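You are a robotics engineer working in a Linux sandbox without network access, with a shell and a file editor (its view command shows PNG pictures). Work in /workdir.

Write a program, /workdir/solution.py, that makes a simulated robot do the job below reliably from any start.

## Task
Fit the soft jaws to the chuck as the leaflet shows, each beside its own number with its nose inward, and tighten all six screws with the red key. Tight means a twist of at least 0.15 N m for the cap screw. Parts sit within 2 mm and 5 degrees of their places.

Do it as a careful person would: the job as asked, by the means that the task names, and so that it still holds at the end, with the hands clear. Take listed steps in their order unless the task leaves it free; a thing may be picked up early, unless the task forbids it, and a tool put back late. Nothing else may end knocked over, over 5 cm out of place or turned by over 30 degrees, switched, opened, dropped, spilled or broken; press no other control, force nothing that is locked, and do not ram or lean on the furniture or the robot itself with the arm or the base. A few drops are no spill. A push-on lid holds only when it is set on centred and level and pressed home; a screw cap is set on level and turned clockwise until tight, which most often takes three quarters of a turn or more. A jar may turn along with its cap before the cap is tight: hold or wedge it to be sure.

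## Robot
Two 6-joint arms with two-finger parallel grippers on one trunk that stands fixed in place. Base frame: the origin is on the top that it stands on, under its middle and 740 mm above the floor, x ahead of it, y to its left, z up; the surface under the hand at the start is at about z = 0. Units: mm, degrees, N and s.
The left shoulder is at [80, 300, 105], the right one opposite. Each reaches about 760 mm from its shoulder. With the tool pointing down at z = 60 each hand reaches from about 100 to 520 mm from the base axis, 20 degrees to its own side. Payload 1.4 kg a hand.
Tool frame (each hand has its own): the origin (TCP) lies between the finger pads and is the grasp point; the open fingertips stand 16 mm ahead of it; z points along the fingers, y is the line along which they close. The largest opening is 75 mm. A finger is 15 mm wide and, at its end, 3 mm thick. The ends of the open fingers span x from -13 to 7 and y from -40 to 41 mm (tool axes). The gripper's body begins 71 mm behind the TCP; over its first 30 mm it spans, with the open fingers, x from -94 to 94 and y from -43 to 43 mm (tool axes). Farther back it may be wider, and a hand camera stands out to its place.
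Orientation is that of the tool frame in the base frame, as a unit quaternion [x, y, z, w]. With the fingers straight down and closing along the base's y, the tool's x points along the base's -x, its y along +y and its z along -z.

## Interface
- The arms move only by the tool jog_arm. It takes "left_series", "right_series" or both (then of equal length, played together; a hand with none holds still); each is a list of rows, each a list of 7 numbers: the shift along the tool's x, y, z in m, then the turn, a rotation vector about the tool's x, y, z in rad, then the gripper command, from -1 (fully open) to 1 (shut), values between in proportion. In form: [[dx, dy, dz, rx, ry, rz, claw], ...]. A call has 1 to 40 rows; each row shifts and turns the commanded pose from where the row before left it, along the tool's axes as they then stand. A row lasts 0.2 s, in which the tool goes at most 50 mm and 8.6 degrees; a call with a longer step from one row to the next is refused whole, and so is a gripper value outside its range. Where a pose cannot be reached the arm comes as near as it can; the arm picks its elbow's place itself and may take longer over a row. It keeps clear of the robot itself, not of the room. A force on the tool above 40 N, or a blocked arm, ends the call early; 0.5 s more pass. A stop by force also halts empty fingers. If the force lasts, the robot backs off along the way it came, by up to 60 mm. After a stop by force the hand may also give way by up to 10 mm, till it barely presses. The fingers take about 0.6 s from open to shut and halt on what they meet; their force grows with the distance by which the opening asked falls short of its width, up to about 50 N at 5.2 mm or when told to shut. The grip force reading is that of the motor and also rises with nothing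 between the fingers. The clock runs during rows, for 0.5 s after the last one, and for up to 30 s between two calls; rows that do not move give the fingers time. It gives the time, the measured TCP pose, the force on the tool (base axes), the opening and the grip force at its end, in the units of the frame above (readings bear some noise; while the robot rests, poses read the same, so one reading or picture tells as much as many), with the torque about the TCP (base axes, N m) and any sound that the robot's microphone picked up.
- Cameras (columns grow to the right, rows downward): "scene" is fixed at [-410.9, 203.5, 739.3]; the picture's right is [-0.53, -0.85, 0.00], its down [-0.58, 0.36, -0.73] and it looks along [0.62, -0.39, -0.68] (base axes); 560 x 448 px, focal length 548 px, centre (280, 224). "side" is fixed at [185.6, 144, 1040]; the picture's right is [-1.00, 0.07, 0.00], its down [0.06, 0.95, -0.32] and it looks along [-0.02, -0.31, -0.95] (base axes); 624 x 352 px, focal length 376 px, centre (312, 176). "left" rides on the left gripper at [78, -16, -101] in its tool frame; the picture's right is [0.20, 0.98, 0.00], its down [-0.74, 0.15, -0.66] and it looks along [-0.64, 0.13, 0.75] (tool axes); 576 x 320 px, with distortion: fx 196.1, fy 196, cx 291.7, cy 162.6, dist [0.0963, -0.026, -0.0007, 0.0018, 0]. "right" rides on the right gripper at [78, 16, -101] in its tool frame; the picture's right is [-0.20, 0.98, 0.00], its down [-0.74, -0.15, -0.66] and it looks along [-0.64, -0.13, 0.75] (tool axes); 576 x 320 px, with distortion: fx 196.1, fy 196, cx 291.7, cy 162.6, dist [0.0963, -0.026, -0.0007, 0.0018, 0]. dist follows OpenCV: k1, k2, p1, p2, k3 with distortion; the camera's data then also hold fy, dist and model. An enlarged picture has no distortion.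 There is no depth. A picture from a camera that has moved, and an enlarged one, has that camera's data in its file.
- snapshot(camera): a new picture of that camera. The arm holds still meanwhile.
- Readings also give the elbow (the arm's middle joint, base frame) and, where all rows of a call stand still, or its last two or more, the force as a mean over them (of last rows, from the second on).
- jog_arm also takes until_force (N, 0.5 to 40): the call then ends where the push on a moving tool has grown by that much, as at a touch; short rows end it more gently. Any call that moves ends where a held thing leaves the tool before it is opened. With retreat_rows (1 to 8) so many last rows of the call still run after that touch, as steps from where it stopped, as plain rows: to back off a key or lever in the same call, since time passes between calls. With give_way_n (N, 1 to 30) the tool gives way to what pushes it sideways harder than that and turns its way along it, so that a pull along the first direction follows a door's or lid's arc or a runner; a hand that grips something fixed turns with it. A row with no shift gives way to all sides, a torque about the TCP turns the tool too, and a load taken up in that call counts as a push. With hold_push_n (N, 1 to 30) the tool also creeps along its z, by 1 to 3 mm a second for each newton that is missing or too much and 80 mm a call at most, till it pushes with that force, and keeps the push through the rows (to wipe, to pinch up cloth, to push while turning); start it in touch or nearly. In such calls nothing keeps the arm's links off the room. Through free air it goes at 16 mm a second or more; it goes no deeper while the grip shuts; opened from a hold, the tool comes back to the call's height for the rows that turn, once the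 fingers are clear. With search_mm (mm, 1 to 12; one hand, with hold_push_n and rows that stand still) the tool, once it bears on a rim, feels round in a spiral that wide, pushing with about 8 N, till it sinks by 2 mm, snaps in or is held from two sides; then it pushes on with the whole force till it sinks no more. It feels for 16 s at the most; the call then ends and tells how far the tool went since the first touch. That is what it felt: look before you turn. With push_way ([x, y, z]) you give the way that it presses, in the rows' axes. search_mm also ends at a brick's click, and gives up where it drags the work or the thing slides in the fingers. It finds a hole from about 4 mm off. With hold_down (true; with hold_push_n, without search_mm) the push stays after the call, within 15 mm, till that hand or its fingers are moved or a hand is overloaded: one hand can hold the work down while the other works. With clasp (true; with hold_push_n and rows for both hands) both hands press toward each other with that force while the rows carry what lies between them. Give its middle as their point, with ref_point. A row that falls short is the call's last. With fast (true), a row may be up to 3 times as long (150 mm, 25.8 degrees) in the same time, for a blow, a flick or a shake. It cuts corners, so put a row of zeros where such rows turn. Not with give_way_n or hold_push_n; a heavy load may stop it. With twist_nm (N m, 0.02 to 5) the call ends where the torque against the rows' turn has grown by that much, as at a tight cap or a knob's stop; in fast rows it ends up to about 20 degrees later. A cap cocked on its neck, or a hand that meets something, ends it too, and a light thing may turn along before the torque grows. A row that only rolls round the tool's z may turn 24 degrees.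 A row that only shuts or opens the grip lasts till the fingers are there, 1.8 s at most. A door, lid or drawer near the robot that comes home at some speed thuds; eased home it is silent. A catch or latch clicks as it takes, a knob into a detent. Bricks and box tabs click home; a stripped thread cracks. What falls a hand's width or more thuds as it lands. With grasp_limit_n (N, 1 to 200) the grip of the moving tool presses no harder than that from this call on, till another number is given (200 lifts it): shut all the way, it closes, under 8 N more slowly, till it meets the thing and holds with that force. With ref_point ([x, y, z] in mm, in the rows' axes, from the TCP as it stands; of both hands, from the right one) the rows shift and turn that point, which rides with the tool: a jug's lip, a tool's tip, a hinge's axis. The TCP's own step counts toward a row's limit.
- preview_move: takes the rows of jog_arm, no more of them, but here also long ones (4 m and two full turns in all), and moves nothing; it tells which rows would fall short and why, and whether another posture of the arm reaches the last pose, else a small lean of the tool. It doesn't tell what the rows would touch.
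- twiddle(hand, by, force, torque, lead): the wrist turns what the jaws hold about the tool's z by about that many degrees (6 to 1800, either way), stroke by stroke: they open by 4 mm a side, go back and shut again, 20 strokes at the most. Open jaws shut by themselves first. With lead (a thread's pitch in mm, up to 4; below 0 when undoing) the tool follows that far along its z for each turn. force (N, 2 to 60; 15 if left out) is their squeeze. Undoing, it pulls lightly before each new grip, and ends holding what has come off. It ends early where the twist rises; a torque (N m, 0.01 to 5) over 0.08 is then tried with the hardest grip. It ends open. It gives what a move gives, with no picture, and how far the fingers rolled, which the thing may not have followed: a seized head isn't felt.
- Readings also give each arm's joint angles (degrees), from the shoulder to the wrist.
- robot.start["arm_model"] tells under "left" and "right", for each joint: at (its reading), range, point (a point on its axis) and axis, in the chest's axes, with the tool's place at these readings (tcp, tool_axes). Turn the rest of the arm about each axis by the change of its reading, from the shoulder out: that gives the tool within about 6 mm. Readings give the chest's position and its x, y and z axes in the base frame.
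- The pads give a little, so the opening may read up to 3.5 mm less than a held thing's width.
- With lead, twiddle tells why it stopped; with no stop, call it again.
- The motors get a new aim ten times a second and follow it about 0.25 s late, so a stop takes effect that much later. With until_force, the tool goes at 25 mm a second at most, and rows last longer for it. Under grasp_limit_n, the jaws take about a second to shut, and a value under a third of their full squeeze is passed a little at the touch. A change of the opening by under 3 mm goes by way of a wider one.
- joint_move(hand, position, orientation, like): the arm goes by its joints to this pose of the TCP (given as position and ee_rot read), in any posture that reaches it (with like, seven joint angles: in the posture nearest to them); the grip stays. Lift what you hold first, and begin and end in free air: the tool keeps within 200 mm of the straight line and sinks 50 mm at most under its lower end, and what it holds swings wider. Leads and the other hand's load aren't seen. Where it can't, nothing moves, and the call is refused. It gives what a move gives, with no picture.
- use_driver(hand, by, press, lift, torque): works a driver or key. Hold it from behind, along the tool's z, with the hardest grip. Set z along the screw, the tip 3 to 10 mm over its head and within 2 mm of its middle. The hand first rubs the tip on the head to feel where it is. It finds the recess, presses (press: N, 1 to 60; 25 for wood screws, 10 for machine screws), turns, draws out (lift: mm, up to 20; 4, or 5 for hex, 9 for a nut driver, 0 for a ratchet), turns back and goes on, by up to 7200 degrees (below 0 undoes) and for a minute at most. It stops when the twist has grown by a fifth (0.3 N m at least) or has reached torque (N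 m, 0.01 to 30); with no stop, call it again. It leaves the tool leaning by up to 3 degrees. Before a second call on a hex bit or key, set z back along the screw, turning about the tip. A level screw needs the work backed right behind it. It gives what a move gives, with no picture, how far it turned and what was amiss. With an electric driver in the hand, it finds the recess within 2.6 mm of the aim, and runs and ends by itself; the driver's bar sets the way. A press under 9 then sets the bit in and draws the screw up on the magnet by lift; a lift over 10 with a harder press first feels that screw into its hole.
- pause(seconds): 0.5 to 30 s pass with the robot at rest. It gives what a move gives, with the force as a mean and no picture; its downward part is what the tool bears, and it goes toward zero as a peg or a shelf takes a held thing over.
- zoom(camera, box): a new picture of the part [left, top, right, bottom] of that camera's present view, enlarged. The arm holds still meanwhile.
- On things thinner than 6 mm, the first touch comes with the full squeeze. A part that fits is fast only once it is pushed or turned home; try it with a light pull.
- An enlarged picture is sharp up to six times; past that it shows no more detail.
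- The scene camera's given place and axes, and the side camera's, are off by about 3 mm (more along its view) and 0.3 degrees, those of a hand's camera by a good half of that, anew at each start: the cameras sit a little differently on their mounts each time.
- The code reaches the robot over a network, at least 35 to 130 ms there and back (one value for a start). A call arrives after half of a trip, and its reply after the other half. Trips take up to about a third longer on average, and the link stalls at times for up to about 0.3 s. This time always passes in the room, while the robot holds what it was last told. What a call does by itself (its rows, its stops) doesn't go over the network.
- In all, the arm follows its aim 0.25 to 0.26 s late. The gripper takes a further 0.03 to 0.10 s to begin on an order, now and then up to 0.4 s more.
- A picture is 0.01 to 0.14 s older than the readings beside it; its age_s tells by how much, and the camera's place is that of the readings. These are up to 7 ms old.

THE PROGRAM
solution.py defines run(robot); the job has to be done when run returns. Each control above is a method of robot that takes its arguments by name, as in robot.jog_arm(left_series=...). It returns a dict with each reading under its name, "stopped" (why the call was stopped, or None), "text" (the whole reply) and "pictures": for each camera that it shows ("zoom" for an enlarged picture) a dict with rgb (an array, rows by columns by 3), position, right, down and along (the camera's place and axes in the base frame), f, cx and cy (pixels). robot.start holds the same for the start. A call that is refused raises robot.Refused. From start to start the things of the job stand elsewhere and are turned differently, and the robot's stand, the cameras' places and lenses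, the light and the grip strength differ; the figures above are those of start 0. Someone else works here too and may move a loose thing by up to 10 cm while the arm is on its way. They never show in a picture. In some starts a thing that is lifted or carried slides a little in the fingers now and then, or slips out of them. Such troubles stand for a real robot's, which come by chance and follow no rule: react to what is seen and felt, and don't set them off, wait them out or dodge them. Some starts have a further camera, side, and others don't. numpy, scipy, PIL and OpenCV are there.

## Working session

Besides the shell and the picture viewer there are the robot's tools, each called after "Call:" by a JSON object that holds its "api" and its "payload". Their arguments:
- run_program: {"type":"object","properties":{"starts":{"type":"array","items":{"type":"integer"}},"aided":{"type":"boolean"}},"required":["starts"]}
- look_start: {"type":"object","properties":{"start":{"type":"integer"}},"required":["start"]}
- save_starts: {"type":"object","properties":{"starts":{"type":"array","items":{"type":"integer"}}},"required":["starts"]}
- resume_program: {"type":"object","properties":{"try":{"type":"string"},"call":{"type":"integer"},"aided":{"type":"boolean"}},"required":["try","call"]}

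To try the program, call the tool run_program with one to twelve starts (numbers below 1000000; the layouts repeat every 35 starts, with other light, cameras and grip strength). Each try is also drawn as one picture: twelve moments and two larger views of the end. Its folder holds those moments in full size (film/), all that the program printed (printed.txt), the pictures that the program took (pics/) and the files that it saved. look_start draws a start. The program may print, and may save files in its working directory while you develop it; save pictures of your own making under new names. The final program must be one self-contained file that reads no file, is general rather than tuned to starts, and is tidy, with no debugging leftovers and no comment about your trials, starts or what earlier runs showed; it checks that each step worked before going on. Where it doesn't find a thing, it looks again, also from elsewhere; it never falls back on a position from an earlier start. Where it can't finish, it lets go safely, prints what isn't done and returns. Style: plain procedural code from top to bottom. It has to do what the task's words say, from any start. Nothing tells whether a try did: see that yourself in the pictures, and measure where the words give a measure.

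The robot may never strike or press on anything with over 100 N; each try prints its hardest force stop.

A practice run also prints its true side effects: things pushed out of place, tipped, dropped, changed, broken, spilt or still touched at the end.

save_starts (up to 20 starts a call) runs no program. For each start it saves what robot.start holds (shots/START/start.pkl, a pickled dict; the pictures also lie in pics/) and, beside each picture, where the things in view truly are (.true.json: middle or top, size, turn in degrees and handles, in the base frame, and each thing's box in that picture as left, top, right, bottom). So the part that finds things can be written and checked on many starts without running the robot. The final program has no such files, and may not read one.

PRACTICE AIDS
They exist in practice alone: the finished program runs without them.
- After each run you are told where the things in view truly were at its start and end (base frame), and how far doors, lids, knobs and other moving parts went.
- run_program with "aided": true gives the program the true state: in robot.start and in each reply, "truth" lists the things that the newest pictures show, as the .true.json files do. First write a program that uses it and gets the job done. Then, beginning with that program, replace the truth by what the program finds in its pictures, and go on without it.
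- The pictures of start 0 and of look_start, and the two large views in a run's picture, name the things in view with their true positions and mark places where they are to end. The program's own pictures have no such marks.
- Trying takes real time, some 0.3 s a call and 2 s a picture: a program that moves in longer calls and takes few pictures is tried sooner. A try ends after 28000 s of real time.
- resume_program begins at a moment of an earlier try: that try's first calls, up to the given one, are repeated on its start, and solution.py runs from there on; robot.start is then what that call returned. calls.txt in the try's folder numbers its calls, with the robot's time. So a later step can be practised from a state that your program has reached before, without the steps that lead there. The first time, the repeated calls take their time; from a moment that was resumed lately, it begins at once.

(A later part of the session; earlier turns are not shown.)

```bash
cd /workdir; cat dev/m10.py dev/m6.py; cat tmp/z10.py tmp/x22.py
```

```text
from m9 import *

# ---------------------------------------------------------------- the job


def tighten_a_screw(arm, job, hole):
    """If this screw has given trouble twice, see first that it is there."""
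    hole.tries += 1
    if arm.held and (hole.tries % 3 == 0 or abs(creep_of(arm)[0]) > 19):
        put_key(arm)
    if hole.tries % 3 == 0:
        check_hole(arm, hole)
    if not arm.held:
        take_key(arm, of_kind(arm, "key")[0])
        if creep_of(arm)[2] < -8:
            put_key(arm)
            raise Trouble("the key slid in the fingers")
    tighten(arm, hole)


def look_round(arm, job):
    job.chuck = find_chuck(arm)
    park(arm.other)
    survey(arm, job.chuck.pose[:3, 3], 520, spot_tools, 12)
    find_screws(arm, job.chuck)
    find_jaws(arm, job.chuck)


def update_holes(arm, job, seated):
    """Forget the holes of a jaw that is off its seat. Once all jaws sit, look at them again and list their holes."""
    kept = [hole for hole in job.holes if any(hole.jaw is jaw for jaw in seated)]
    arm.things[:] = [t for t in arm.things if t.kind != "screw" or not t.placed or any(t is hole.screw for hole in kept)]
    job.holes = kept
    if len(seated) == 3 and len(kept) < 6:
        fresh = [jaw for jaw in seated if not any(hole.jaw is jaw for hole in kept)]
        for jaw in fresh:
            check_seat(arm, job.chuck, jaw)
        job.holes += list_holes(arm, fresh)


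def put_away(arm):
    if arm.held.kind == "jaw":
        set_down(arm, arm.held.stood)
    elif arm.held.kind == "screw":
        lay_screw(arm)
    elif arm.held.fallen:
        rescue_key(arm)
    else:
        put_key(arm)


def next_step(arm, job):
    """Do what is due next. Returns False when nothing is left."""
    seated = [jaw for jaw in of_kind(arm, "jaw") if jaw.placed]
    update_holes(arm, job, seated)
    empty, slack = [h for h in job.holes if not h.screw], [h for h in job.holes if not h.tight]
    if not job.chuck:
        look_round(arm, job)
    elif len(seated) < 3 and arm.held and arm.held.kind != "jaw":
        put_away(arm)
    elif len(seated) < 3:
        fit_a_jaw(arm, job.chuck, job.failures)
    elif empty:
        set_a_screw(arm, job.chuck, empty[::-1] if job.failures % 4 > 1 else empty)
    elif not of_kind(arm, "key"):
        if not survey(arm, arm.hints.get("key", job.chuck.pose[:3, 3]), (250, 450)[job.failures % 2], spot_lost_key, 10):
            raise Trouble("the key isn't found")
    elif of_kind(arm, "key")[0].fallen:
        rescue_key(arm)
    elif slack:
        tighten_a_screw(arm, job, min(slack, key=lambda hole: hole.tries))
    elif arm.held:
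        put_key(arm)
    else:
        return False
    return True


def attempt(arm, job):
    """Take the next step; after a mishap, bring the hand up. Returns False when there is no going on."""
    arm.daring = arm.other.daring = min(job.failures, 4)
    try:
        going, job.failures = next_step(arm, job), 0
    except (Trouble, arm.robot.Refused) as trouble:
        print("Trying again:", trouble)
        dbg("TROUBLE", trouble)
        job.failures += 1
        going = job.failures < 12
        if not arm.held:
            withdraw(arm)
    return going


def begin(robot):
    right, left = make_arm(robot, "right"), make_arm(robot, "left")
    right.other, left.other = left, right
    right.things = left.things = [make_mast()]
    right.hints = left.hints = {}
    return right, Bag(chuck=None, holes=[], failures=0)


def finish(arm, job):
    """Put down what the hand still holds, and take the arm away."""
    for _ in range(3):
        try:
            if arm.held:
                put_away(arm)
            return park(arm) if job.chuck else None
        except (Trouble, arm.robot.Refused) as trouble:
            print("Trying again:", trouble)


def report(arm, job):
    jaws = sum(jaw.placed for jaw in of_kind(arm, "jaw"))
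    screws, tight = sum(bool(hole.screw) for hole in job.holes), sum(hole.tight for hole in job.holes)
    if tight == 6 and not arm.held and any(not key.fallen for key in of_kind(arm, "key")):
        print("Done: three jaws are fitted, six screws are tight and the key is back in its holder.")
    elif tight == 6:
        print("Not done: the key isn't back in its holder.")
    else:
        print("Not done: %d jaws aren't fitted, %d screws aren't in and %d aren't tight." % (3 - jaws, 6 - screws, 6 - tight))


def run(robot):
    arm, job = begin(robot)
    for _ in range(90):
        if not attempt(arm, job):
            break
    finish(arm, job)
    report(arm, job)
from m5 import *

# ---------------------------------------------------------------- holding things


def rate_stack(arm, poses, heights, gap, skip, floor=0.):
    """The least joint room and clearance over these heights above the poses; after failures, tighter places pass."""
    ratings = np.array([rate(arm, shifted(poses, h * UP), gap, skip, False, floor) for h in heights])
    return ratings[:, 0].min(0), ratings[:, 1].min(0) + arm.daring


def merit(spare, free, enough=(12, 10)):
    return np.where((spare > 1.5) & (free > 1), np.minimum(spare / enough[0], 1) + np.minimum(free / enough[1], 1), -9)


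def held_pose(arm):
    return true_pose(arm) @ arm.grip


def check_grip(arm, reach, spread, guesses=((np.eye(4),),)):
    """Measure how the thing lies in the hand."""
    thing = arm.held
    thing.pose = held_pose(arm)
    picture = prepare(look(arm, corners(thing), 8), None if thing.kind == "key" else arm.mount)
    found = max((locate(picture, thing, thing.pose @ slips, reach, spread, False) for slips in guesses), key=lambda found: found.share)
    dbg("in hand", round(found.share, 2), found.count, between(thing.pose, found.pose) / D6, "gap", arm.gap)
    if found.share > .55:
        arm.grip = inverse(true_pose(arm)) @ found.pose
    return found.share > .55


def check_load(arm):
    """Look at the jaw or screw in the hand; if it isn't where it was, it has slid between the fingers."""
    if arm.held.kind == "jaw":
        return check_grip(arm, 5, (3, 3, 3, 3, 5, 3)) or check_grip(arm, 22, (10, 3, 10, 3, 20, 3))
    return check_grip(arm, 4, (.7, .5, .7, 1, 1.5, 1)) or check_grip(arm, 10, (4, .5, 4, 1, 15, 1))


def close_on(arm, thing, pose, widths):
    """Shut the fingers on a thing that stands at this pose; their opening tells whether they have it."""
    before = arm.gap
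    set_gap(arm, 0)
    dbg("grasp", thing.kind, arm.gap, arm.reading[arm.hand + "_grip_force"])
    if not widths[0] < arm.gap < widths[1]:
        set_gap(arm, before)
        glide(arm, shifted(aimed_pose(arm) @ frame((0, 0, -30)), 15 * UP))
        lose(arm, thing, "wasn't caught")
    arm.held, arm.grip, thing.width = thing, inverse(true_pose(arm)) @ pose, min(arm.gap, widths[0] + 3)


def let_go(arm, gap):
    arm.held.pose = held_pose(arm)
    arm.held = None
    set_gap(arm, gap)


def tip_of(arm):
    return held_pose(arm)[:3, 3]


def held_yaw(arm, near):
    return near + wrap(yaw_of(held_pose(arm)) - near)


def station(place, yaw, push=0., lean=(0, 0, 0)):
    """A pose for the held thing, with the millimetres by which to push on it there. lean: where its top leans to, in degrees."""
    return frame(place, turn(np.cross(UP, lean) * DEG) @ spin(2, yaw * DEG)), push


def steer(arm, stations, **options):
    """Bring the held thing through these stations; where the wrist can't bend far enough, it leans a little."""
    poses, pushes = (np.array(a) for a in zip(*stations))
    for _ in range(4):
        path = joints_for(arm, poses @ inverse(arm.grip))
        excess = np.clip(.1 * DEG * pushes - bend_left(path), 0, 3 * DEG)
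        poses[:, :3, :3] = spin(2, path[:, 0]) @ spin(1, -.8 * excess) @ spin(2, -path[:, 0]) @ poses[:, :3, :3]
    if room(path).min() < -2.5:
        raise Trouble("the " + arm.held.kind + " can't be brought there")
    return follow(arm, [q + push * pressing(arm, q, arm.grip[:3, 3]) if push else q for q, push in zip(path, pushes)], **options)


def swing(place, start, end, pace, push=0.):
    return [station(place, yaw, push) for yaw in np.linspace(start, end, int(np.ceil(abs(end - start) / pace + .01)) + 1)[1:]]


def straight(arm, level, yaw, step=4.):
    """Stations straight up or down from where the tip is."""
    tip = tip_of(arm)
    return [station([*tip[:2], z], yaw) for z in np.linspace(tip[2], level, int(abs(level - tip[2]) / step) + 2)[1:]]


def goes_on_down(arm, level, yaw):
    """Whether a tip that is pushed on a hole's mouth at this level has found the way in."""
    tip = tip_of(arm)
    if tip[2] < level - 2.8:
        steer(arm, [station([*tip[:2], level - z], yaw, 6) for z in (2, 4, 6, 7)])
        dbg("   deeper", tip_of(arm)[2] - level)
    return tip_of(arm)[2] < level - 8


def open_spots(arm, thing):
    """The ten roomiest places for the thing on the table, within easy reach and not far from it."""
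    spots = np.r_[arm.base, 0] + polar(*grid(range(305, 441, 45), range(-25, 46, 7)))
    place = tip_of(arm) if arm.held else thing.pose[:3, 3]
    return spots[np.argsort(np.linalg.norm(spots - place, axis=1) / 12 - distance(spots, [t for t in arm.things if t is not thing]))][:10]


def set_down(arm, pose):
    """Stand the held thing on the table."""
    travel(arm, shifted(pose, 35 * UP) @ inverse(arm.grip))
    check_load(arm)
    steer(arm, [(shifted(pose, z * UP), push) for z, push in ((30, 0), (24, 0), (18, 0), (13, 0), (9, 0), (6, 0), (3, 0), (1, 1), (0, 3), (-1, 5), (-2, 6))])
    dbg("set down", tip_of(arm) - pose[:3, 3], between(pose, held_pose(arm))[3:] / DEG)
    steer(arm, [(frame(tip_of(arm), pose[:3, :3]), 0)])
    let_go(arm, arm.gap + 20)
    glide(arm, shifted(aimed_pose(arm), 45 * UP))
from ck import *
import m7
L=[e for e in logs('071_start101') if e['call']>135 and e['tag']=='key']
ims=[]
for e in L[:6]:
    p=unpack(e); k=make_key(e['pose']); k.outline=fallen_key_outline
    f=locate(p,k,[e['pose']],10,(8,8,4,5,5,5),False); g=locate(p,k,[f.pose],5,(8,8,4,5,5,5),False)
    print(e['call'],round(f.share,2),between(e['pose'],f.pose)/D6,between(e['pose'],g.pose)/D6,g.doubt)
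    ims.append(draw(p,[(g.pose,k.outline)],gamma=.75))
mont(ims[:3],'/workdir/tmp/a.jpg',3,576)
for run,s in (('116',2),('96',2),('87',2),('69',2)):
    A,job=ck('071_start%s/s%d'%(run,s)); key=of_kind(A,'key')[0]; A.daring=0
    key.pose=shifted(key.pose,(9-apply(key.pose,100*UP)[2])*UP); m7.dbg=lambda *a:print(run,*a)
    try: plan_key_lift(A,key)
    except Trouble as t: print(t)
def key_test(A,job):
    space=globals(); st=dict(n=0)
    def step(arm,job):
        if not job.chuck: look_round(arm,job)
        elif not of_kind(arm,'key'):
            if not survey(arm, arm.hints.get("key", job.chuck.pose[:3, 3]), (250, 450)[job.failures % 2], spot_lost_key, 10): raise Trouble("the key isn't found")
        elif of_kind(arm,'key')[0].fallen: rescue_key(arm)
        else:
            key=of_kind(arm,'key')[0]
            if not arm.held: take_key(arm,key)
            st['n']+=1
            if st['n']>1:
                stand_key(arm,key.home); return False
            rng=np.random.default_rng(int(abs(arm.q[1])*1e5))
            for _ in range(50):
                f=rng.uniform(.1,.55); p=key.home[:3,3]*(1-f)+job.chuck.pose[:3,3]*f+rng.normal(0,70,3); p[2]=70
                T=flat(*p,bearing_of(arm,p)+rng.uniform(-40,40))@frame(R=spin(0,rng.normal(0,.2)))@inverse(arm.grip)
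                if merit(*rate(arm,T[None]))[0]>1 and distance(p[None]*[1,1,0],[t for t in arm.things if t is not key])[0]>70: break
            travel(arm,T); let_go(arm,50); play(arm,[arm.aim]*6); dbg('TEST DROP',key.pose[:3,3])
            lose(arm,key,'was dropped for the test')
        return True
    space['next_step']=step
```

```bash
cd /workdir; cat dev/m3.py dev/m4.py
```

```text
from m2 import *

# ---------------------------------------------------------------- the things of the job
# Each thing has an outline for the cameras and solids (frame, half sides, corner radius) for the planner.

CHUCK_TOP, SEAT, HOLE = 55.5, 6.5, 13.
SCREW, SHANK, KEY = 35., 27., 110.
PLATE, BLOCK = 6., 20.
BLOCK_HOLES = np.c_[tuple(grid((-45, 0, 45), (-25, 25), (BLOCK,)))]
JAW_LABELS = np.array([((0, 0, 30), (4.8, 0, 0), (0, 9.9, 0)), ((-26.1, 0, 17.3), (0, -12, 0), (0, 0, 11.8)),
                       ((0, -13.1, 16.5), (9, 0, 0), (0, 0, 8.9)), ((0, 13.1, 16.5), (-9, 0, 0), (0, 0, 8.9))])
RED, TAN = HUES[0], (.8, .2, -1)


def solid(middle, half, radius=0., R=np.eye(3)):
    return frame(middle, R), np.array(half, float), radius


def post(radius, low, high):
    return solid((0, 0, (low + high) / 2), (radius, radius, (high - low) / 2), radius)


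def rod(a, b, radius):
    way = unit(b - a)
    side = unit(np.cross(way, [.3, .9, .1]))
    return solid((a + b) / 2, (radius, radius, np.linalg.norm(b - a) / 2 + radius / 2), radius, np.c_[side, np.cross(way, side), way])


def make_chuck(pose):
    rows, solids = [], [post(82.5, -CHUCK_TOP, 0), solid((0, 0, PLATE / 2 - CHUCK_TOP), (95, 95, PLATE / 2))]
    for k in range(3):
        rows += [patch(polar(62, 30 + 120 * k), (10, 0, 0), (0, 9, 0), HUES[k]), ring(polar(58, 78 + 120 * k), 7.5, DARK),
                 ring((0, 0, -.8), 82.5, ANY, 14, 120 * k + 14, 120 * k + 106)]
        rows += [ring(polar(r, 120 * k, 8), 3.45, DARK, 10) for r in (42, 68)]
        solids.append(solid(polar(55, 120 * k, 4), (28, 13, 4), 0, spin(2, 120 * k * DEG)))
    return Bag(kind="chuck", pose=pose, outline=np.vstack(rows), solids=solids, strewn=False)


def seat_of(chuck, k):
    return chuck.pose @ flat(*polar(55, 120 * k, SEAT), 120 * k + 180)


def in_jaw(P):
    x, y, z = P[..., 0], np.abs(P[..., 1]), P[..., 2]
    return (x > -26) & (x < 42.9) & (y < np.minimum(13, 39.7 - .81 * x)) & (z > np.where(x < 25, .4, 4.1)) & (z < np.where(x < 32.9, 29.9, 24.4))


def jaw_outline(marks, edges, eye):
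    return np.vstack([marks, unless_overlapped(edges.copy(), eye, in_jaw)])


def make_jaw(k, pose):
    """Its origin lies under the middle between the holes; x points to the nose. Most of its edges count only where they bound it in the picture."""
    marks = [ring((x, 0, 30), 8, ANY, 16) for x in (-HOLE, HOLE)] + [ring((x, 0, 3), 4.4, DARK, 10, face=-UP) for x in (-HOLE, HOLE)]
    marks += [patch(*label, HUES[k], 6 - (label[0][1] != 0)) for label in JAW_LABELS]
    marks += [patch((3.4, 0, 30), (29.6, 0, 0), (0, 13.1, 0), ANY, 8, (1, 2, 3)), patch((43, 0, 14.2), (0, 5, 0), (0, 0, 10.2), ANY, 5, (0, 2))]
    side = np.array([(25, 13.1, .3), (-26.1, 13.1, .3), (-26.1, 13.1, 30), (33, 13.1, 30), (33, 13.1, 4), (43, 5, 4), (43, 5, 24.5), (33, 13.1, 24.5)])
    other = side * [1, -1, 1]
    ends = [*zip(side, side[1:]), *zip(other, other[1:]), *zip(side[[2, 3, 5, 6]], other[[2, 3, 5, 6]])]
    edges = [segment(a, b, a + b - 30 * UP, ANY, int(3 + np.linalg.norm(b - a) / 11), -UP * (a[2] + b[2] == 60 and a[0] + b[0] < 66)) for a, b in ends]
    return Bag(kind="jaw", number=k, pose=pose, placed=False, outline=partial(jaw_outline, np.vstack(marks), np.vstack(edges)),
               solids=[solid((3.5, 0, 15), (29.5, 13, 15)), solid((34, 0, 14.5), (9, 9, 10.5), 5)])


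def screw_outline(sunk, eye, colour=DARK):
    """A screw with its tip at the origin, of which the lowest part may be out of sight."""
    if sunk > SHANK:
        return drum(eye, 6.42, sunk, SCREW, colour, 5, (0, 1), .15)
    shank = drum(eye, 3.93, sunk, SHANK, colour, 14, (sunk == 0, 0), .45)
    head = drum(eye, 6.42, SHANK, SCREW, colour, 5, (1, 1), .15)
    return np.vstack([unless_overlapped(shank, eye, in_drum(7, SHANK - .5, SCREW)), unless_overlapped(head, eye, in_drum(4.5, 0, SHANK - 1))])


def make_screw(pose, sunk=0.):
    return Bag(kind="screw", pose=pose, sunk=sunk, placed=False, tries=0, berth=-4 * (abs(pose[2, 2]) < .5),
               outline=partial(screw_outline, sunk), solids=[post(4, 0, SHANK), post(6.5, SHANK, SCREW)])


def hex_shaft(eye, low, high):
    """The two silhouette lines of the key's shaft."""
    angles = 30 + 60 * np.arange(6)
    side = np.sign((polar(1, angles + 30) * (eye - polar(3, angles + 30))).sum(1))
    return np.vstack([segment(polar(3.45, a, low), polar(3.45, a, high), polar(1, a), ANY, 24) for a in angles[side != np.roll(side, 1)]])


def key_outline(sunk, eye):
    """The key with its tip at the origin and its handle along x. In the hand, the fingers hide a part of the handle."""
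    middle, half = np.array([0, 0, KEY - 10]), np.array([39.8, 8.9, 10])

    def in_handle(P):
        return (np.abs(P - middle) < half).all(-1)
    handle = unless_overlapped(rounded_box(eye, middle, half, 6, RED, (14, 6, 6)), eye, in_drum(7.5, 79, 90))
    shown = (sunk > 0) | (handle[:, 0] < -22) | (handle[:, 2] > KEY - 8) & (handle[:, 1] * np.sign(eye[1]) < 3)
    return np.vstack([handle[shown], unless_overlapped(drum(eye, 7, 79, 90, RED, 5, (1, 0), .3), eye, in_handle),
                      unless_overlapped(hex_shaft(eye, max(sunk, 5), 79), eye, lambda P: in_handle(P) | in_drum(7.5, 79, 92)(P))])


def fallen_key_outline(eye):
    """The whole key, down to its tip."""
    return np.vstack([key_outline(1, eye), drum(eye, 3.1, 0, 4, ANY, 1, (1, 0), .5)])


def make_key(pose, sunk=0.):
    return Bag(kind="key", pose=pose, fallen=False, outline=partial(key_outline, sunk),
               solids=[post(3.5, 0, 80), post(7, 80, 92), solid((0, 0, KEY - 10), (40, 9, 10))])


def fallen_keys(place, yaw, rise):
    """Poses of a key whose handle rests on the table at this place, and whose shaft rises by so many degrees."""
    return frame(place * [1, 1, 0] + 9.5 * UP, spin(2, yaw * DEG) @ spin(0, (90 + rise) * DEG)) @ frame(-100 * UP)


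def holder_outline(eye):
    return np.vstack([rounded_box(eye, 25 * UP, np.full(3, 24.8), .5, TAN, (8, 8, 8))[:96], ring(50 * UP, 5, DARK, 10)])


def make_holder(key):
    return Bag(kind="holder", pose=key.pose @ frame(-10 * UP), outline=holder_outline, solids=[solid((0, 0, 22), (24, 24, 23))])


def make_block(pose):
    """The wooden block with six holes for screws."""
    rows = [patch((0, 0, BLOCK), (68.5, 0, 0), (0, 49.5, 0), TAN, 12)] + [ring(hole, 4.2, DARK, 8) for hole in BLOCK_HOLES]
    return Bag(kind="block", pose=pose, outline=np.vstack(rows), solids=[solid((0, 0, BLOCK / 2), (70, 50, BLOCK / 2))])


def make_leaflet(pose, berth):
    """A folded card that stands like a roof; its ridge runs along x."""
    return Bag(kind="leaflet", pose=pose, berth=berth, solids=[solid((0, s * 38, 130), (218, 10, 143), 0, spin(0, s * 20 * DEG)) for s in (-1, 1)])


def make_wall(chuck, leaflet):
    """The chuck's plate lies square on the bench, whose wall is behind the leaflet."""
    yaw = yaw_of(leaflet.pose) + wrap(yaw_of(chuck.pose) - yaw_of(leaflet.pose), 90)
    return Bag(kind="wall", pose=flat(*chuck.pose[:2, 3], 0, yaw), solids=[solid((0, 540, 400), (1200, 100, 400))])


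def corners(thing, pose=None):
    """Points whose hull holds the thing."""
    points = []
    for T, half, radius in thing.solids:
        a, z = grid(np.arange(22.5, 360, 45) * DEG, (-half[2], half[2]))
        out = np.c_[np.cos(a), np.sin(a)]
        points.append(apply(T, np.c_[np.sign(out) * (half[:2] - radius) + 1.08 * radius * out, z]))
    return apply(thing.pose if pose is None else pose, np.vstack(points))


def middle_of(thing):
    points = corners(thing, np.eye(4))
    return apply(thing.pose, (points.min(0) + points.max(0)) / 2)


def levelled(pose, most=7, about=(0, 0, 22)):
    """The pose turned so that a face is level, if that takes no more than so many degrees."""
    axis, middle = pose[:3, np.argmax(np.abs(pose[2, :3]))], apply(pose, about)
    bend = np.cross(axis * np.sign(axis[2]), UP)
    angle = np.arcsin(np.linalg.norm(bend))
    return frame(middle, turn(unit(bend) * angle * (angle < most * DEG))) @ frame(-middle) @ pose


def grounded(thing):
    """How the thing would rest on the table, with its pose's origin over that of the room."""
    level = frame(R=levelled(thing.pose, 60)[:3, :3])
    return shifted(level, -corners(thing, level)[:, 2].min() * UP)


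def cover_thing(picture, thing, margin=2.):
    for part in thing.solids:
        cover(picture, corners(Bag(pose=thing.pose, solids=[part])), margin * picture.f / 150)


def view(arm, points, pad=8, hide=()):
    """An enlarged picture of these points, with the hand, its load and the given things masked."""
    picture = prepare(look(arm, points, pad), arm.mount)
    for thing in hide:
        cover_thing(picture, thing)
    return picture


def outline_points(thing):
    return apply(thing.pose, thing.outline[:, :3]) if thing.kind == "chuck" else corners(thing)


# ---------------------------------------------------------------- calibration
# The joints read a few degrees off. Sightings of one fixed thing from many sides tell by how much.

def note_sighting(arm, picture, found):
    seen = inverse(picture.pose) @ found.pose
    tool = inverse(arm.mount @ seen)
    lever = np.block([[tool[:3, :3], np.cross(tool[:3, 3], tool[:3, :3].T).T], [np.zeros((3, 3)), tool[:3, :3]]])
    scatter = 2 * np.linalg.inv(found.information) + lever @ np.diag([.4 ** 2] * 3 + [(.15 * DEG) ** 2] * 3) @ lever.T
    arm.samples.append((picture.q, seen, np.linalg.inv(np.linalg.cholesky(scatter))))


def calibrate(arm, thing):
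    q, seen, whiten = (np.array(a) for a in zip(*arm.samples))
    (x, y), rest = thing.pose[:2, 3], grounded(thing)
    spread = np.array([.3, 1, 1.5, 3, 3, 3, .01, .3, .3, .7, .7, .01, 2, 2, 2, .3, .3, .3, 50, 50, 5, 20])

    def misses(v, lenience):
        arm.bias, arm.sag = v[:6] * DEG, v[6:12] * DEG
        arm.mount = arm.stated_mount @ nudge(np.r_[v[12:15], v[15:18] * DEG])
        thing.pose, arm.lift = flat(x + v[18], y + v[19], 0, v[21]) @ rest, v[20]
        D = inverse(true_pose(arm, q) @ arm.mount @ seen) @ thing.pose
        e = np.einsum("nij,nj->ni", whiten, np.c_[D[:, :3, 3], turn_of(D[:, :3, :3])])
        size = np.linalg.norm(e, axis=1, keepdims=True)
        return np.r_[(e / np.sqrt(1 + lenience * size ** 2)).ravel(), v / spread]
    v = np.zeros(len(spread))
    for lenience in (0, 1 / 36):
        v = least_squares(misses, v, x_scale=spread, max_nfev=20, args=(lenience,)).x
    misses(v, lenience)
from m3 import *

# ---------------------------------------------------------------- keeping clear


def hand_beads(arm, gap):
    """Balls (x, y, z, radius) that fill the hand, in the tool's frame."""
    beads = []
    for z, back in ((15.5, -6), (11, -12), (6, -18), (0, -25), (-8, -35), (-17, -47), (-27, -60), (-38, -92)):
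        r = 1.5 + (15.5 - z) * .16
        beads += [(x, s * (gap / 2 + r), z, r) for s in (-1, 1) for x in np.linspace(back + r, 6.5 - r, 3 + (back < -20) + (back < -50))]
    wide = max(43, gap / 2 + 24) - 15
    beads += [(x, y, -61, 17) for x, y in zip(*grid(np.linspace(-82, -7, 4), np.linspace(-wide, wide, 4)))]
    beads += [(-44, 0, z, 36) for z in (-100, -135, -170)]
    eye = arm.stated_mount[:3, 3]
    return np.array(beads + [(*(eye + [7, 0, -4]), 24), (45, eye[1], -112, 16), (12, eye[1] / 2, -112, 18)])


def thing_beads(thing, pose):
    beads = []
    for T, half, _ in thing.solids:
        axis, r = np.argmax(half), np.sort(half)[1]
        along = np.linspace(r - half[axis], half[axis] - r, int(half[axis] / max(r, 5)) + 2)
        beads.append(np.c_[apply(pose @ T, along[:, None] * np.eye(3)[axis]), np.full(len(along), r)])
    return np.vstack(beads)


def distance(points, things):
    """From each point to the nearest of these things, up to 100 mm."""
    flat_points = points.reshape(-1, 3)
    nearest = np.full(len(flat_points), 100.)
    for thing in things:
        hull = corners(thing)
        near = np.nonzero(((flat_points > hull.min(0) - 100) & (flat_points < hull.max(0) + 100)).all(1))[0]
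        for T, half, radius in thing.solids:
            p = np.abs(apply(inverse(thing.pose @ T), flat_points[near])) - half
            a, b = p[:, 0] + radius, p[:, 1] + radius
            side = np.hypot(np.maximum(a, 0), np.maximum(b, 0)) + np.minimum(np.maximum(a, b), 0) - radius
            d = np.hypot(np.maximum(side, 0), np.maximum(p[:, 2], 0)) + np.minimum(np.maximum(side, p[:, 2]), 0)
            nearest[near] = np.minimum(nearest[near], d - getattr(thing, "berth", 0))
    return nearest.reshape(points.shape[:-1])


def arm_beads(arm, q):
    """Balls along the links behind it, in the room."""
    _, shoulder, elbow, hinge, wrist, _ = forward(arm, q, True)
    places = [wrist, hinge] + [hinge + (elbow - hinge) * k / 4 for k in range(1, 5)] + [(elbow + shoulder) / 2]
    return np.stack(places, -2), np.array([42, 45, 40, 40, 40, 48, 45])


def arm_as_thing(arm):
    T, shoulder, elbow, hinge, wrist, _ = forward(arm, arm.q + arm.bias, True)
    hand = (T @ frame((0, 0, -90)), np.array([100., 65, 108]), 0.)
    return Bag(kind="arm", pose=np.eye(4), berth=28, solids=[rod(shoulder, elbow, 45), rod(elbow, hinge, 45), rod(hinge, wrist, 45), hand])


def make_mast():
    """The post that leans back between the arms."""
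    return Bag(kind="mast", pose=np.eye(4), solids=[solid((-6, 0, 20), (52, 52, 20), 52), rod(np.array([0., 0, 40]), np.array([-200., 0, 470]), 28)])


def body_distance(arm, points):
    """From each point to the room that the robot keeps free round its mast and the feet of its arms."""
    foot, rooms = np.r_[np.abs(arm.base), 0], []
    points = np.where([False, True, False], np.abs(points), points)
    for a, way, radius in ((foot + (0, -74, 17), (0, 148, 0), 49), (foot, (2, 0, 105), 62), ((-8, 0, 0), (0, 0, 3), 69),
                           ((-6, 0, 31), (-205, 0, 420), 44), ((-108, 0, 241), (-103, 0, 210), 70)):
        along = np.clip((points - a) @ way / np.dot(way, way), 0, 1)
        rooms.append(np.linalg.norm(points - a - along[..., None] * way, axis=-1) - radius)
    return np.min(rooms, 0)


def clearances(arm, q, gap=None, skip=(), load=True, floor=0.):
    """Room in mm between the arm at each of these joint readings and each thing known. The robot judges its own body by the readings."""
    q = np.atleast_2d(q)
    beads = hand_beads(arm, arm.gap if gap is None else gap)
    if arm.held and load:
        beads = np.vstack([beads, thing_beads(arm.held, arm.grip)])
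    links, radii = arm_beads(arm, q + arm.bias)
    points, radii = np.concatenate([apply(true_pose(arm, q), beads[:, :3]), links], 1), np.r_[beads[:, 3], radii]
    read = np.concatenate([apply(forward(arm, q), beads[:, :3]), arm_beads(arm, q)[0][:, :-1]], 1)
    things = [t for t in arm.things if t is not arm.held and not any(t is s for s in skip)] + [arm_as_thing(arm.other)]
    free = [(reach - radii).min(1) for reach in [distance(points, [t]) for t in things] + [points[..., 2] - floor]]
    return np.stack(free + [(body_distance(arm, read) - radii[:-1]).min(1)] + [span(q, blocked) - 4 for blocked in arm.blocked], -1)


def clearance(arm, q, gap=None, skip=(), load=True, floor=0.):
    return clearances(arm, q, gap, skip, load, floor).min(-1)


def rate(arm, poses, gap=None, skip=(), load=True, floor=0.):
    """For each pose, the degrees to the joints' limits and the room around the arm (-99: out of reach)."""
    q = joints_for(arm, poses)
    spare = np.where(np.linalg.norm((true_pose(arm, q) - poses)[:, :3, 3], axis=1) < 1, room(q), -99)
    free = np.full(len(q), -99.)
    if (spare > 0).any():
        free[spare > 0] = clearance(arm, q[spare > 0], gap, skip, load, floor)
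    return spare, free


def span(a, b):
    return np.abs((a - b) * [2.5, 2.5, 2, 1.2, 1, .8]).max(-1) / DEG


def way_is_free(arm, a, b, margin, ends):
    """Near its ends a way may pass each thing as closely as they do, and just beside them any thing nearly so."""
    length, need = span(a, b), margin
    s = np.linspace(0, 1, int(length / 4) + 3)[1:-1, None]
    for gone, free in zip((s * length, (1 - s) * length), ends):
        need = np.minimum(need, np.minimum(free + .2 * gone, max(np.min(free), 5) + gone) - 2)
    return (clearances(arm, a + s * (b - a), floor=arm.floor) >= need).all()


def route(arm, goal, margin=22):
    """Joint aims that lead from here to the goal without touching anything."""
    ends = np.array([arm.q, goal])
    free = clearances(arm, ends, floor=arm.floor)
    if way_is_free(arm, arm.q, goal, margin, free):
        return [goal]
    rng, T = arm.dice, true_pose(arm, ends)
    raised = np.concatenate([frame(rng.normal(0, 12, (40, 3)) + rng.uniform(15, 130, (40, 1)) * UP) @ t for t in T])
    mixed = ends[0] + rng.uniform(-.1, 1.1, (220, 1)) * (ends[1] - ends[0]) + rng.normal(0, [15, 20, 20, 25, 15, 20], (220, 6)) * DEG
    nodes = np.clip(np.vstack([joints_for(arm, raised), mixed - [0, 15 * DEG, 0, 0, 0, 0]]), LOW + DEG, HIGH - DEG)
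    nodes = nodes[clearance(arm, nodes, floor=arm.floor) > margin + 3]
    nodes = nodes[np.argsort(span(nodes, ends[0]) + span(nodes, ends[1]))][:110]
    outward, inward = [], []
    for node in nodes:
        leaves, arrives = (way_is_free(arm, ends[k], node, margin, (free[k], 99)) for k in (0, 1))
        if leaves and arrives:
            return [node, goal]
        for a, b in [(node, b) for b in inward[:6] if leaves] + [(a, node) for a in outward[:6] if arrives]:
            if way_is_free(arm, a, b, margin, (99, 99)):
                return [a, b, goal]
        outward, inward = outward + [node] * int(leaves), inward + [node] * int(arrives)
    if margin > 8:
        return route(arm, goal, margin / 2)
    raise Trouble("no free way for the " + arm.hand + " arm")


# ---------------------------------------------------------------- moving


def eased(start, aims, pace):
    """The way through these aims in steps of about pace degrees that begin and end gently."""
    path = np.array([start] + list(aims))
    along = np.r_[0, np.cumsum(span(path[1:], path[:-1]) + 1e-6)]
    n = int(along[-1] / pace) + 3
    steps = np.minimum(np.minimum(np.arange(1, n + 1), np.arange(n, 0, -1)) / 2.5, 1)
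    at = np.union1d(np.cumsum(steps) / steps.sum() * along[-1] * (1 - 1e-9), along[1:-1])
    return np.stack([np.interp(at, along, path[:, j]) for j in range(6)], 1)


def heed(arm, share):
    """In free air the readings show how far the arm's aim has crept from where it is thought to be."""
    arm.aim = arm.aim + share * (arm.q + arm.way * SLACK - arm.aim)


def travel(arm, T):
    """Go to the pose by a free way. An arm that ends short of it is urged on once."""
    goal = np.clip(joints_for(arm, T), LOW, HIGH)
    for _ in range(4):
        if not play(arm, eased(arm.aim, route(arm, goal), 9 if arm.held else 12)):
            if span(arm.q, goal) < 10:
                return heed(arm, .7)
            dbg("travel short", (arm.q - goal) / DEG)
            if not play(arm, eased(arm.aim, [goal + np.clip(goal - arm.q, -8 * DEG, 8 * DEG)], 6)) and span(arm.q, goal) < 8:
                return heed(arm, 1)
            arm.blocked.append(goal)
            break
    raise Trouble("the " + arm.hand + " arm is blocked")


def line(arm, A, B, step):
    """Joint readings along the straight way from A to B, about step mm or degrees apart."""
    v = between(A, B)
    n = int(np.ceil(max(np.linalg.norm(v[:3]), np.linalg.norm(v[3:]) / DEG, 1e-3) / step))
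    return joints_for(arm, np.array([A @ nudge(v * k / n) for k in range(1, n + 1)]))


def levers(arm, q, point):
    """How a point of the tool moves (mm) and turns (rad) per radian of each joint."""
    T, moved = true_pose(arm, q), true_pose(arm, q + 1e-5 * np.eye(6))
    return np.c_[apply(moved, np.array([point], float))[:, 0] - apply(T, point), turn_of(moved[:, :3, :3] @ T[:3, :3].T)].T / 1e-5


def pressing(arm, q, point):
    """The change of aim, a millimetre deep, that pushes this point of the tool straight down."""
    rise = levers(arm, q, point)[2]
    return -rise * GIVE / (rise ** 2 @ GIVE)


def with_lead(arm, path):
    """Aims that run ahead of the path by as much as the joints' friction holds them back."""
    aims, way, last = [], arm.way, arm.aim - arm.way * SLACK
    for q in path:
        way, last = np.clip(way + (q - last) / (.5 * SLACK), -1, 1), q
        aims.append(np.clip(q + way * SLACK, LOW - DEG, HIGH + DEG))
    return aims, way


def aimed_pose(arm):
    return true_pose(arm, arm.aim - arm.way * SLACK)


def follow(arm, path, **options):
    aims, way = with_lead(arm, path)
    stop = play(arm, aims, **options)
    arm.way = 0 * way if stop else way
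    return stop


def glide(arm, T, step=8.):
    if follow(arm, line(arm, aimed_pose(arm), T, step)):
        raise Trouble("the " + arm.hand + " hand is held up")


def withdraw(arm):
    """Raise the hand out of the reach of what lies on the table."""
    T = true_pose(arm)
    path = line(arm, T, shifted(T, np.clip(130 - T[2, 3], 0, 50) * UP), 8)
    if room(path[0]) > -1:
        follow(arm, path[room(path) > -1])


def settle(arm, T, point=(0, 0, 0), within=.8, tries=5):
    """Shake the joints free of their friction until this point of the tool rests where T puts it."""
    goal = joints_for(arm, T)
    for k in range(tries):
        play(arm, [goal + a * SLACK for a in (1.8, -1.6, 1.3, -1.1, .9, -.7, 0)])
        arm.way = np.zeros(6)
        miss = apply(true_pose(arm), point) - apply(T, point)
        if np.linalg.norm(miss * [1, 1, .4]) < within:
            break
        heed(arm, .7 if k == 0 else .4)
    return miss


def set_gap(arm, gap, **options):
    arm.claw = float(np.clip(1 - gap / 37.5, -1, 1))
    return play(arm, [arm.aim] * 2, **options)
```

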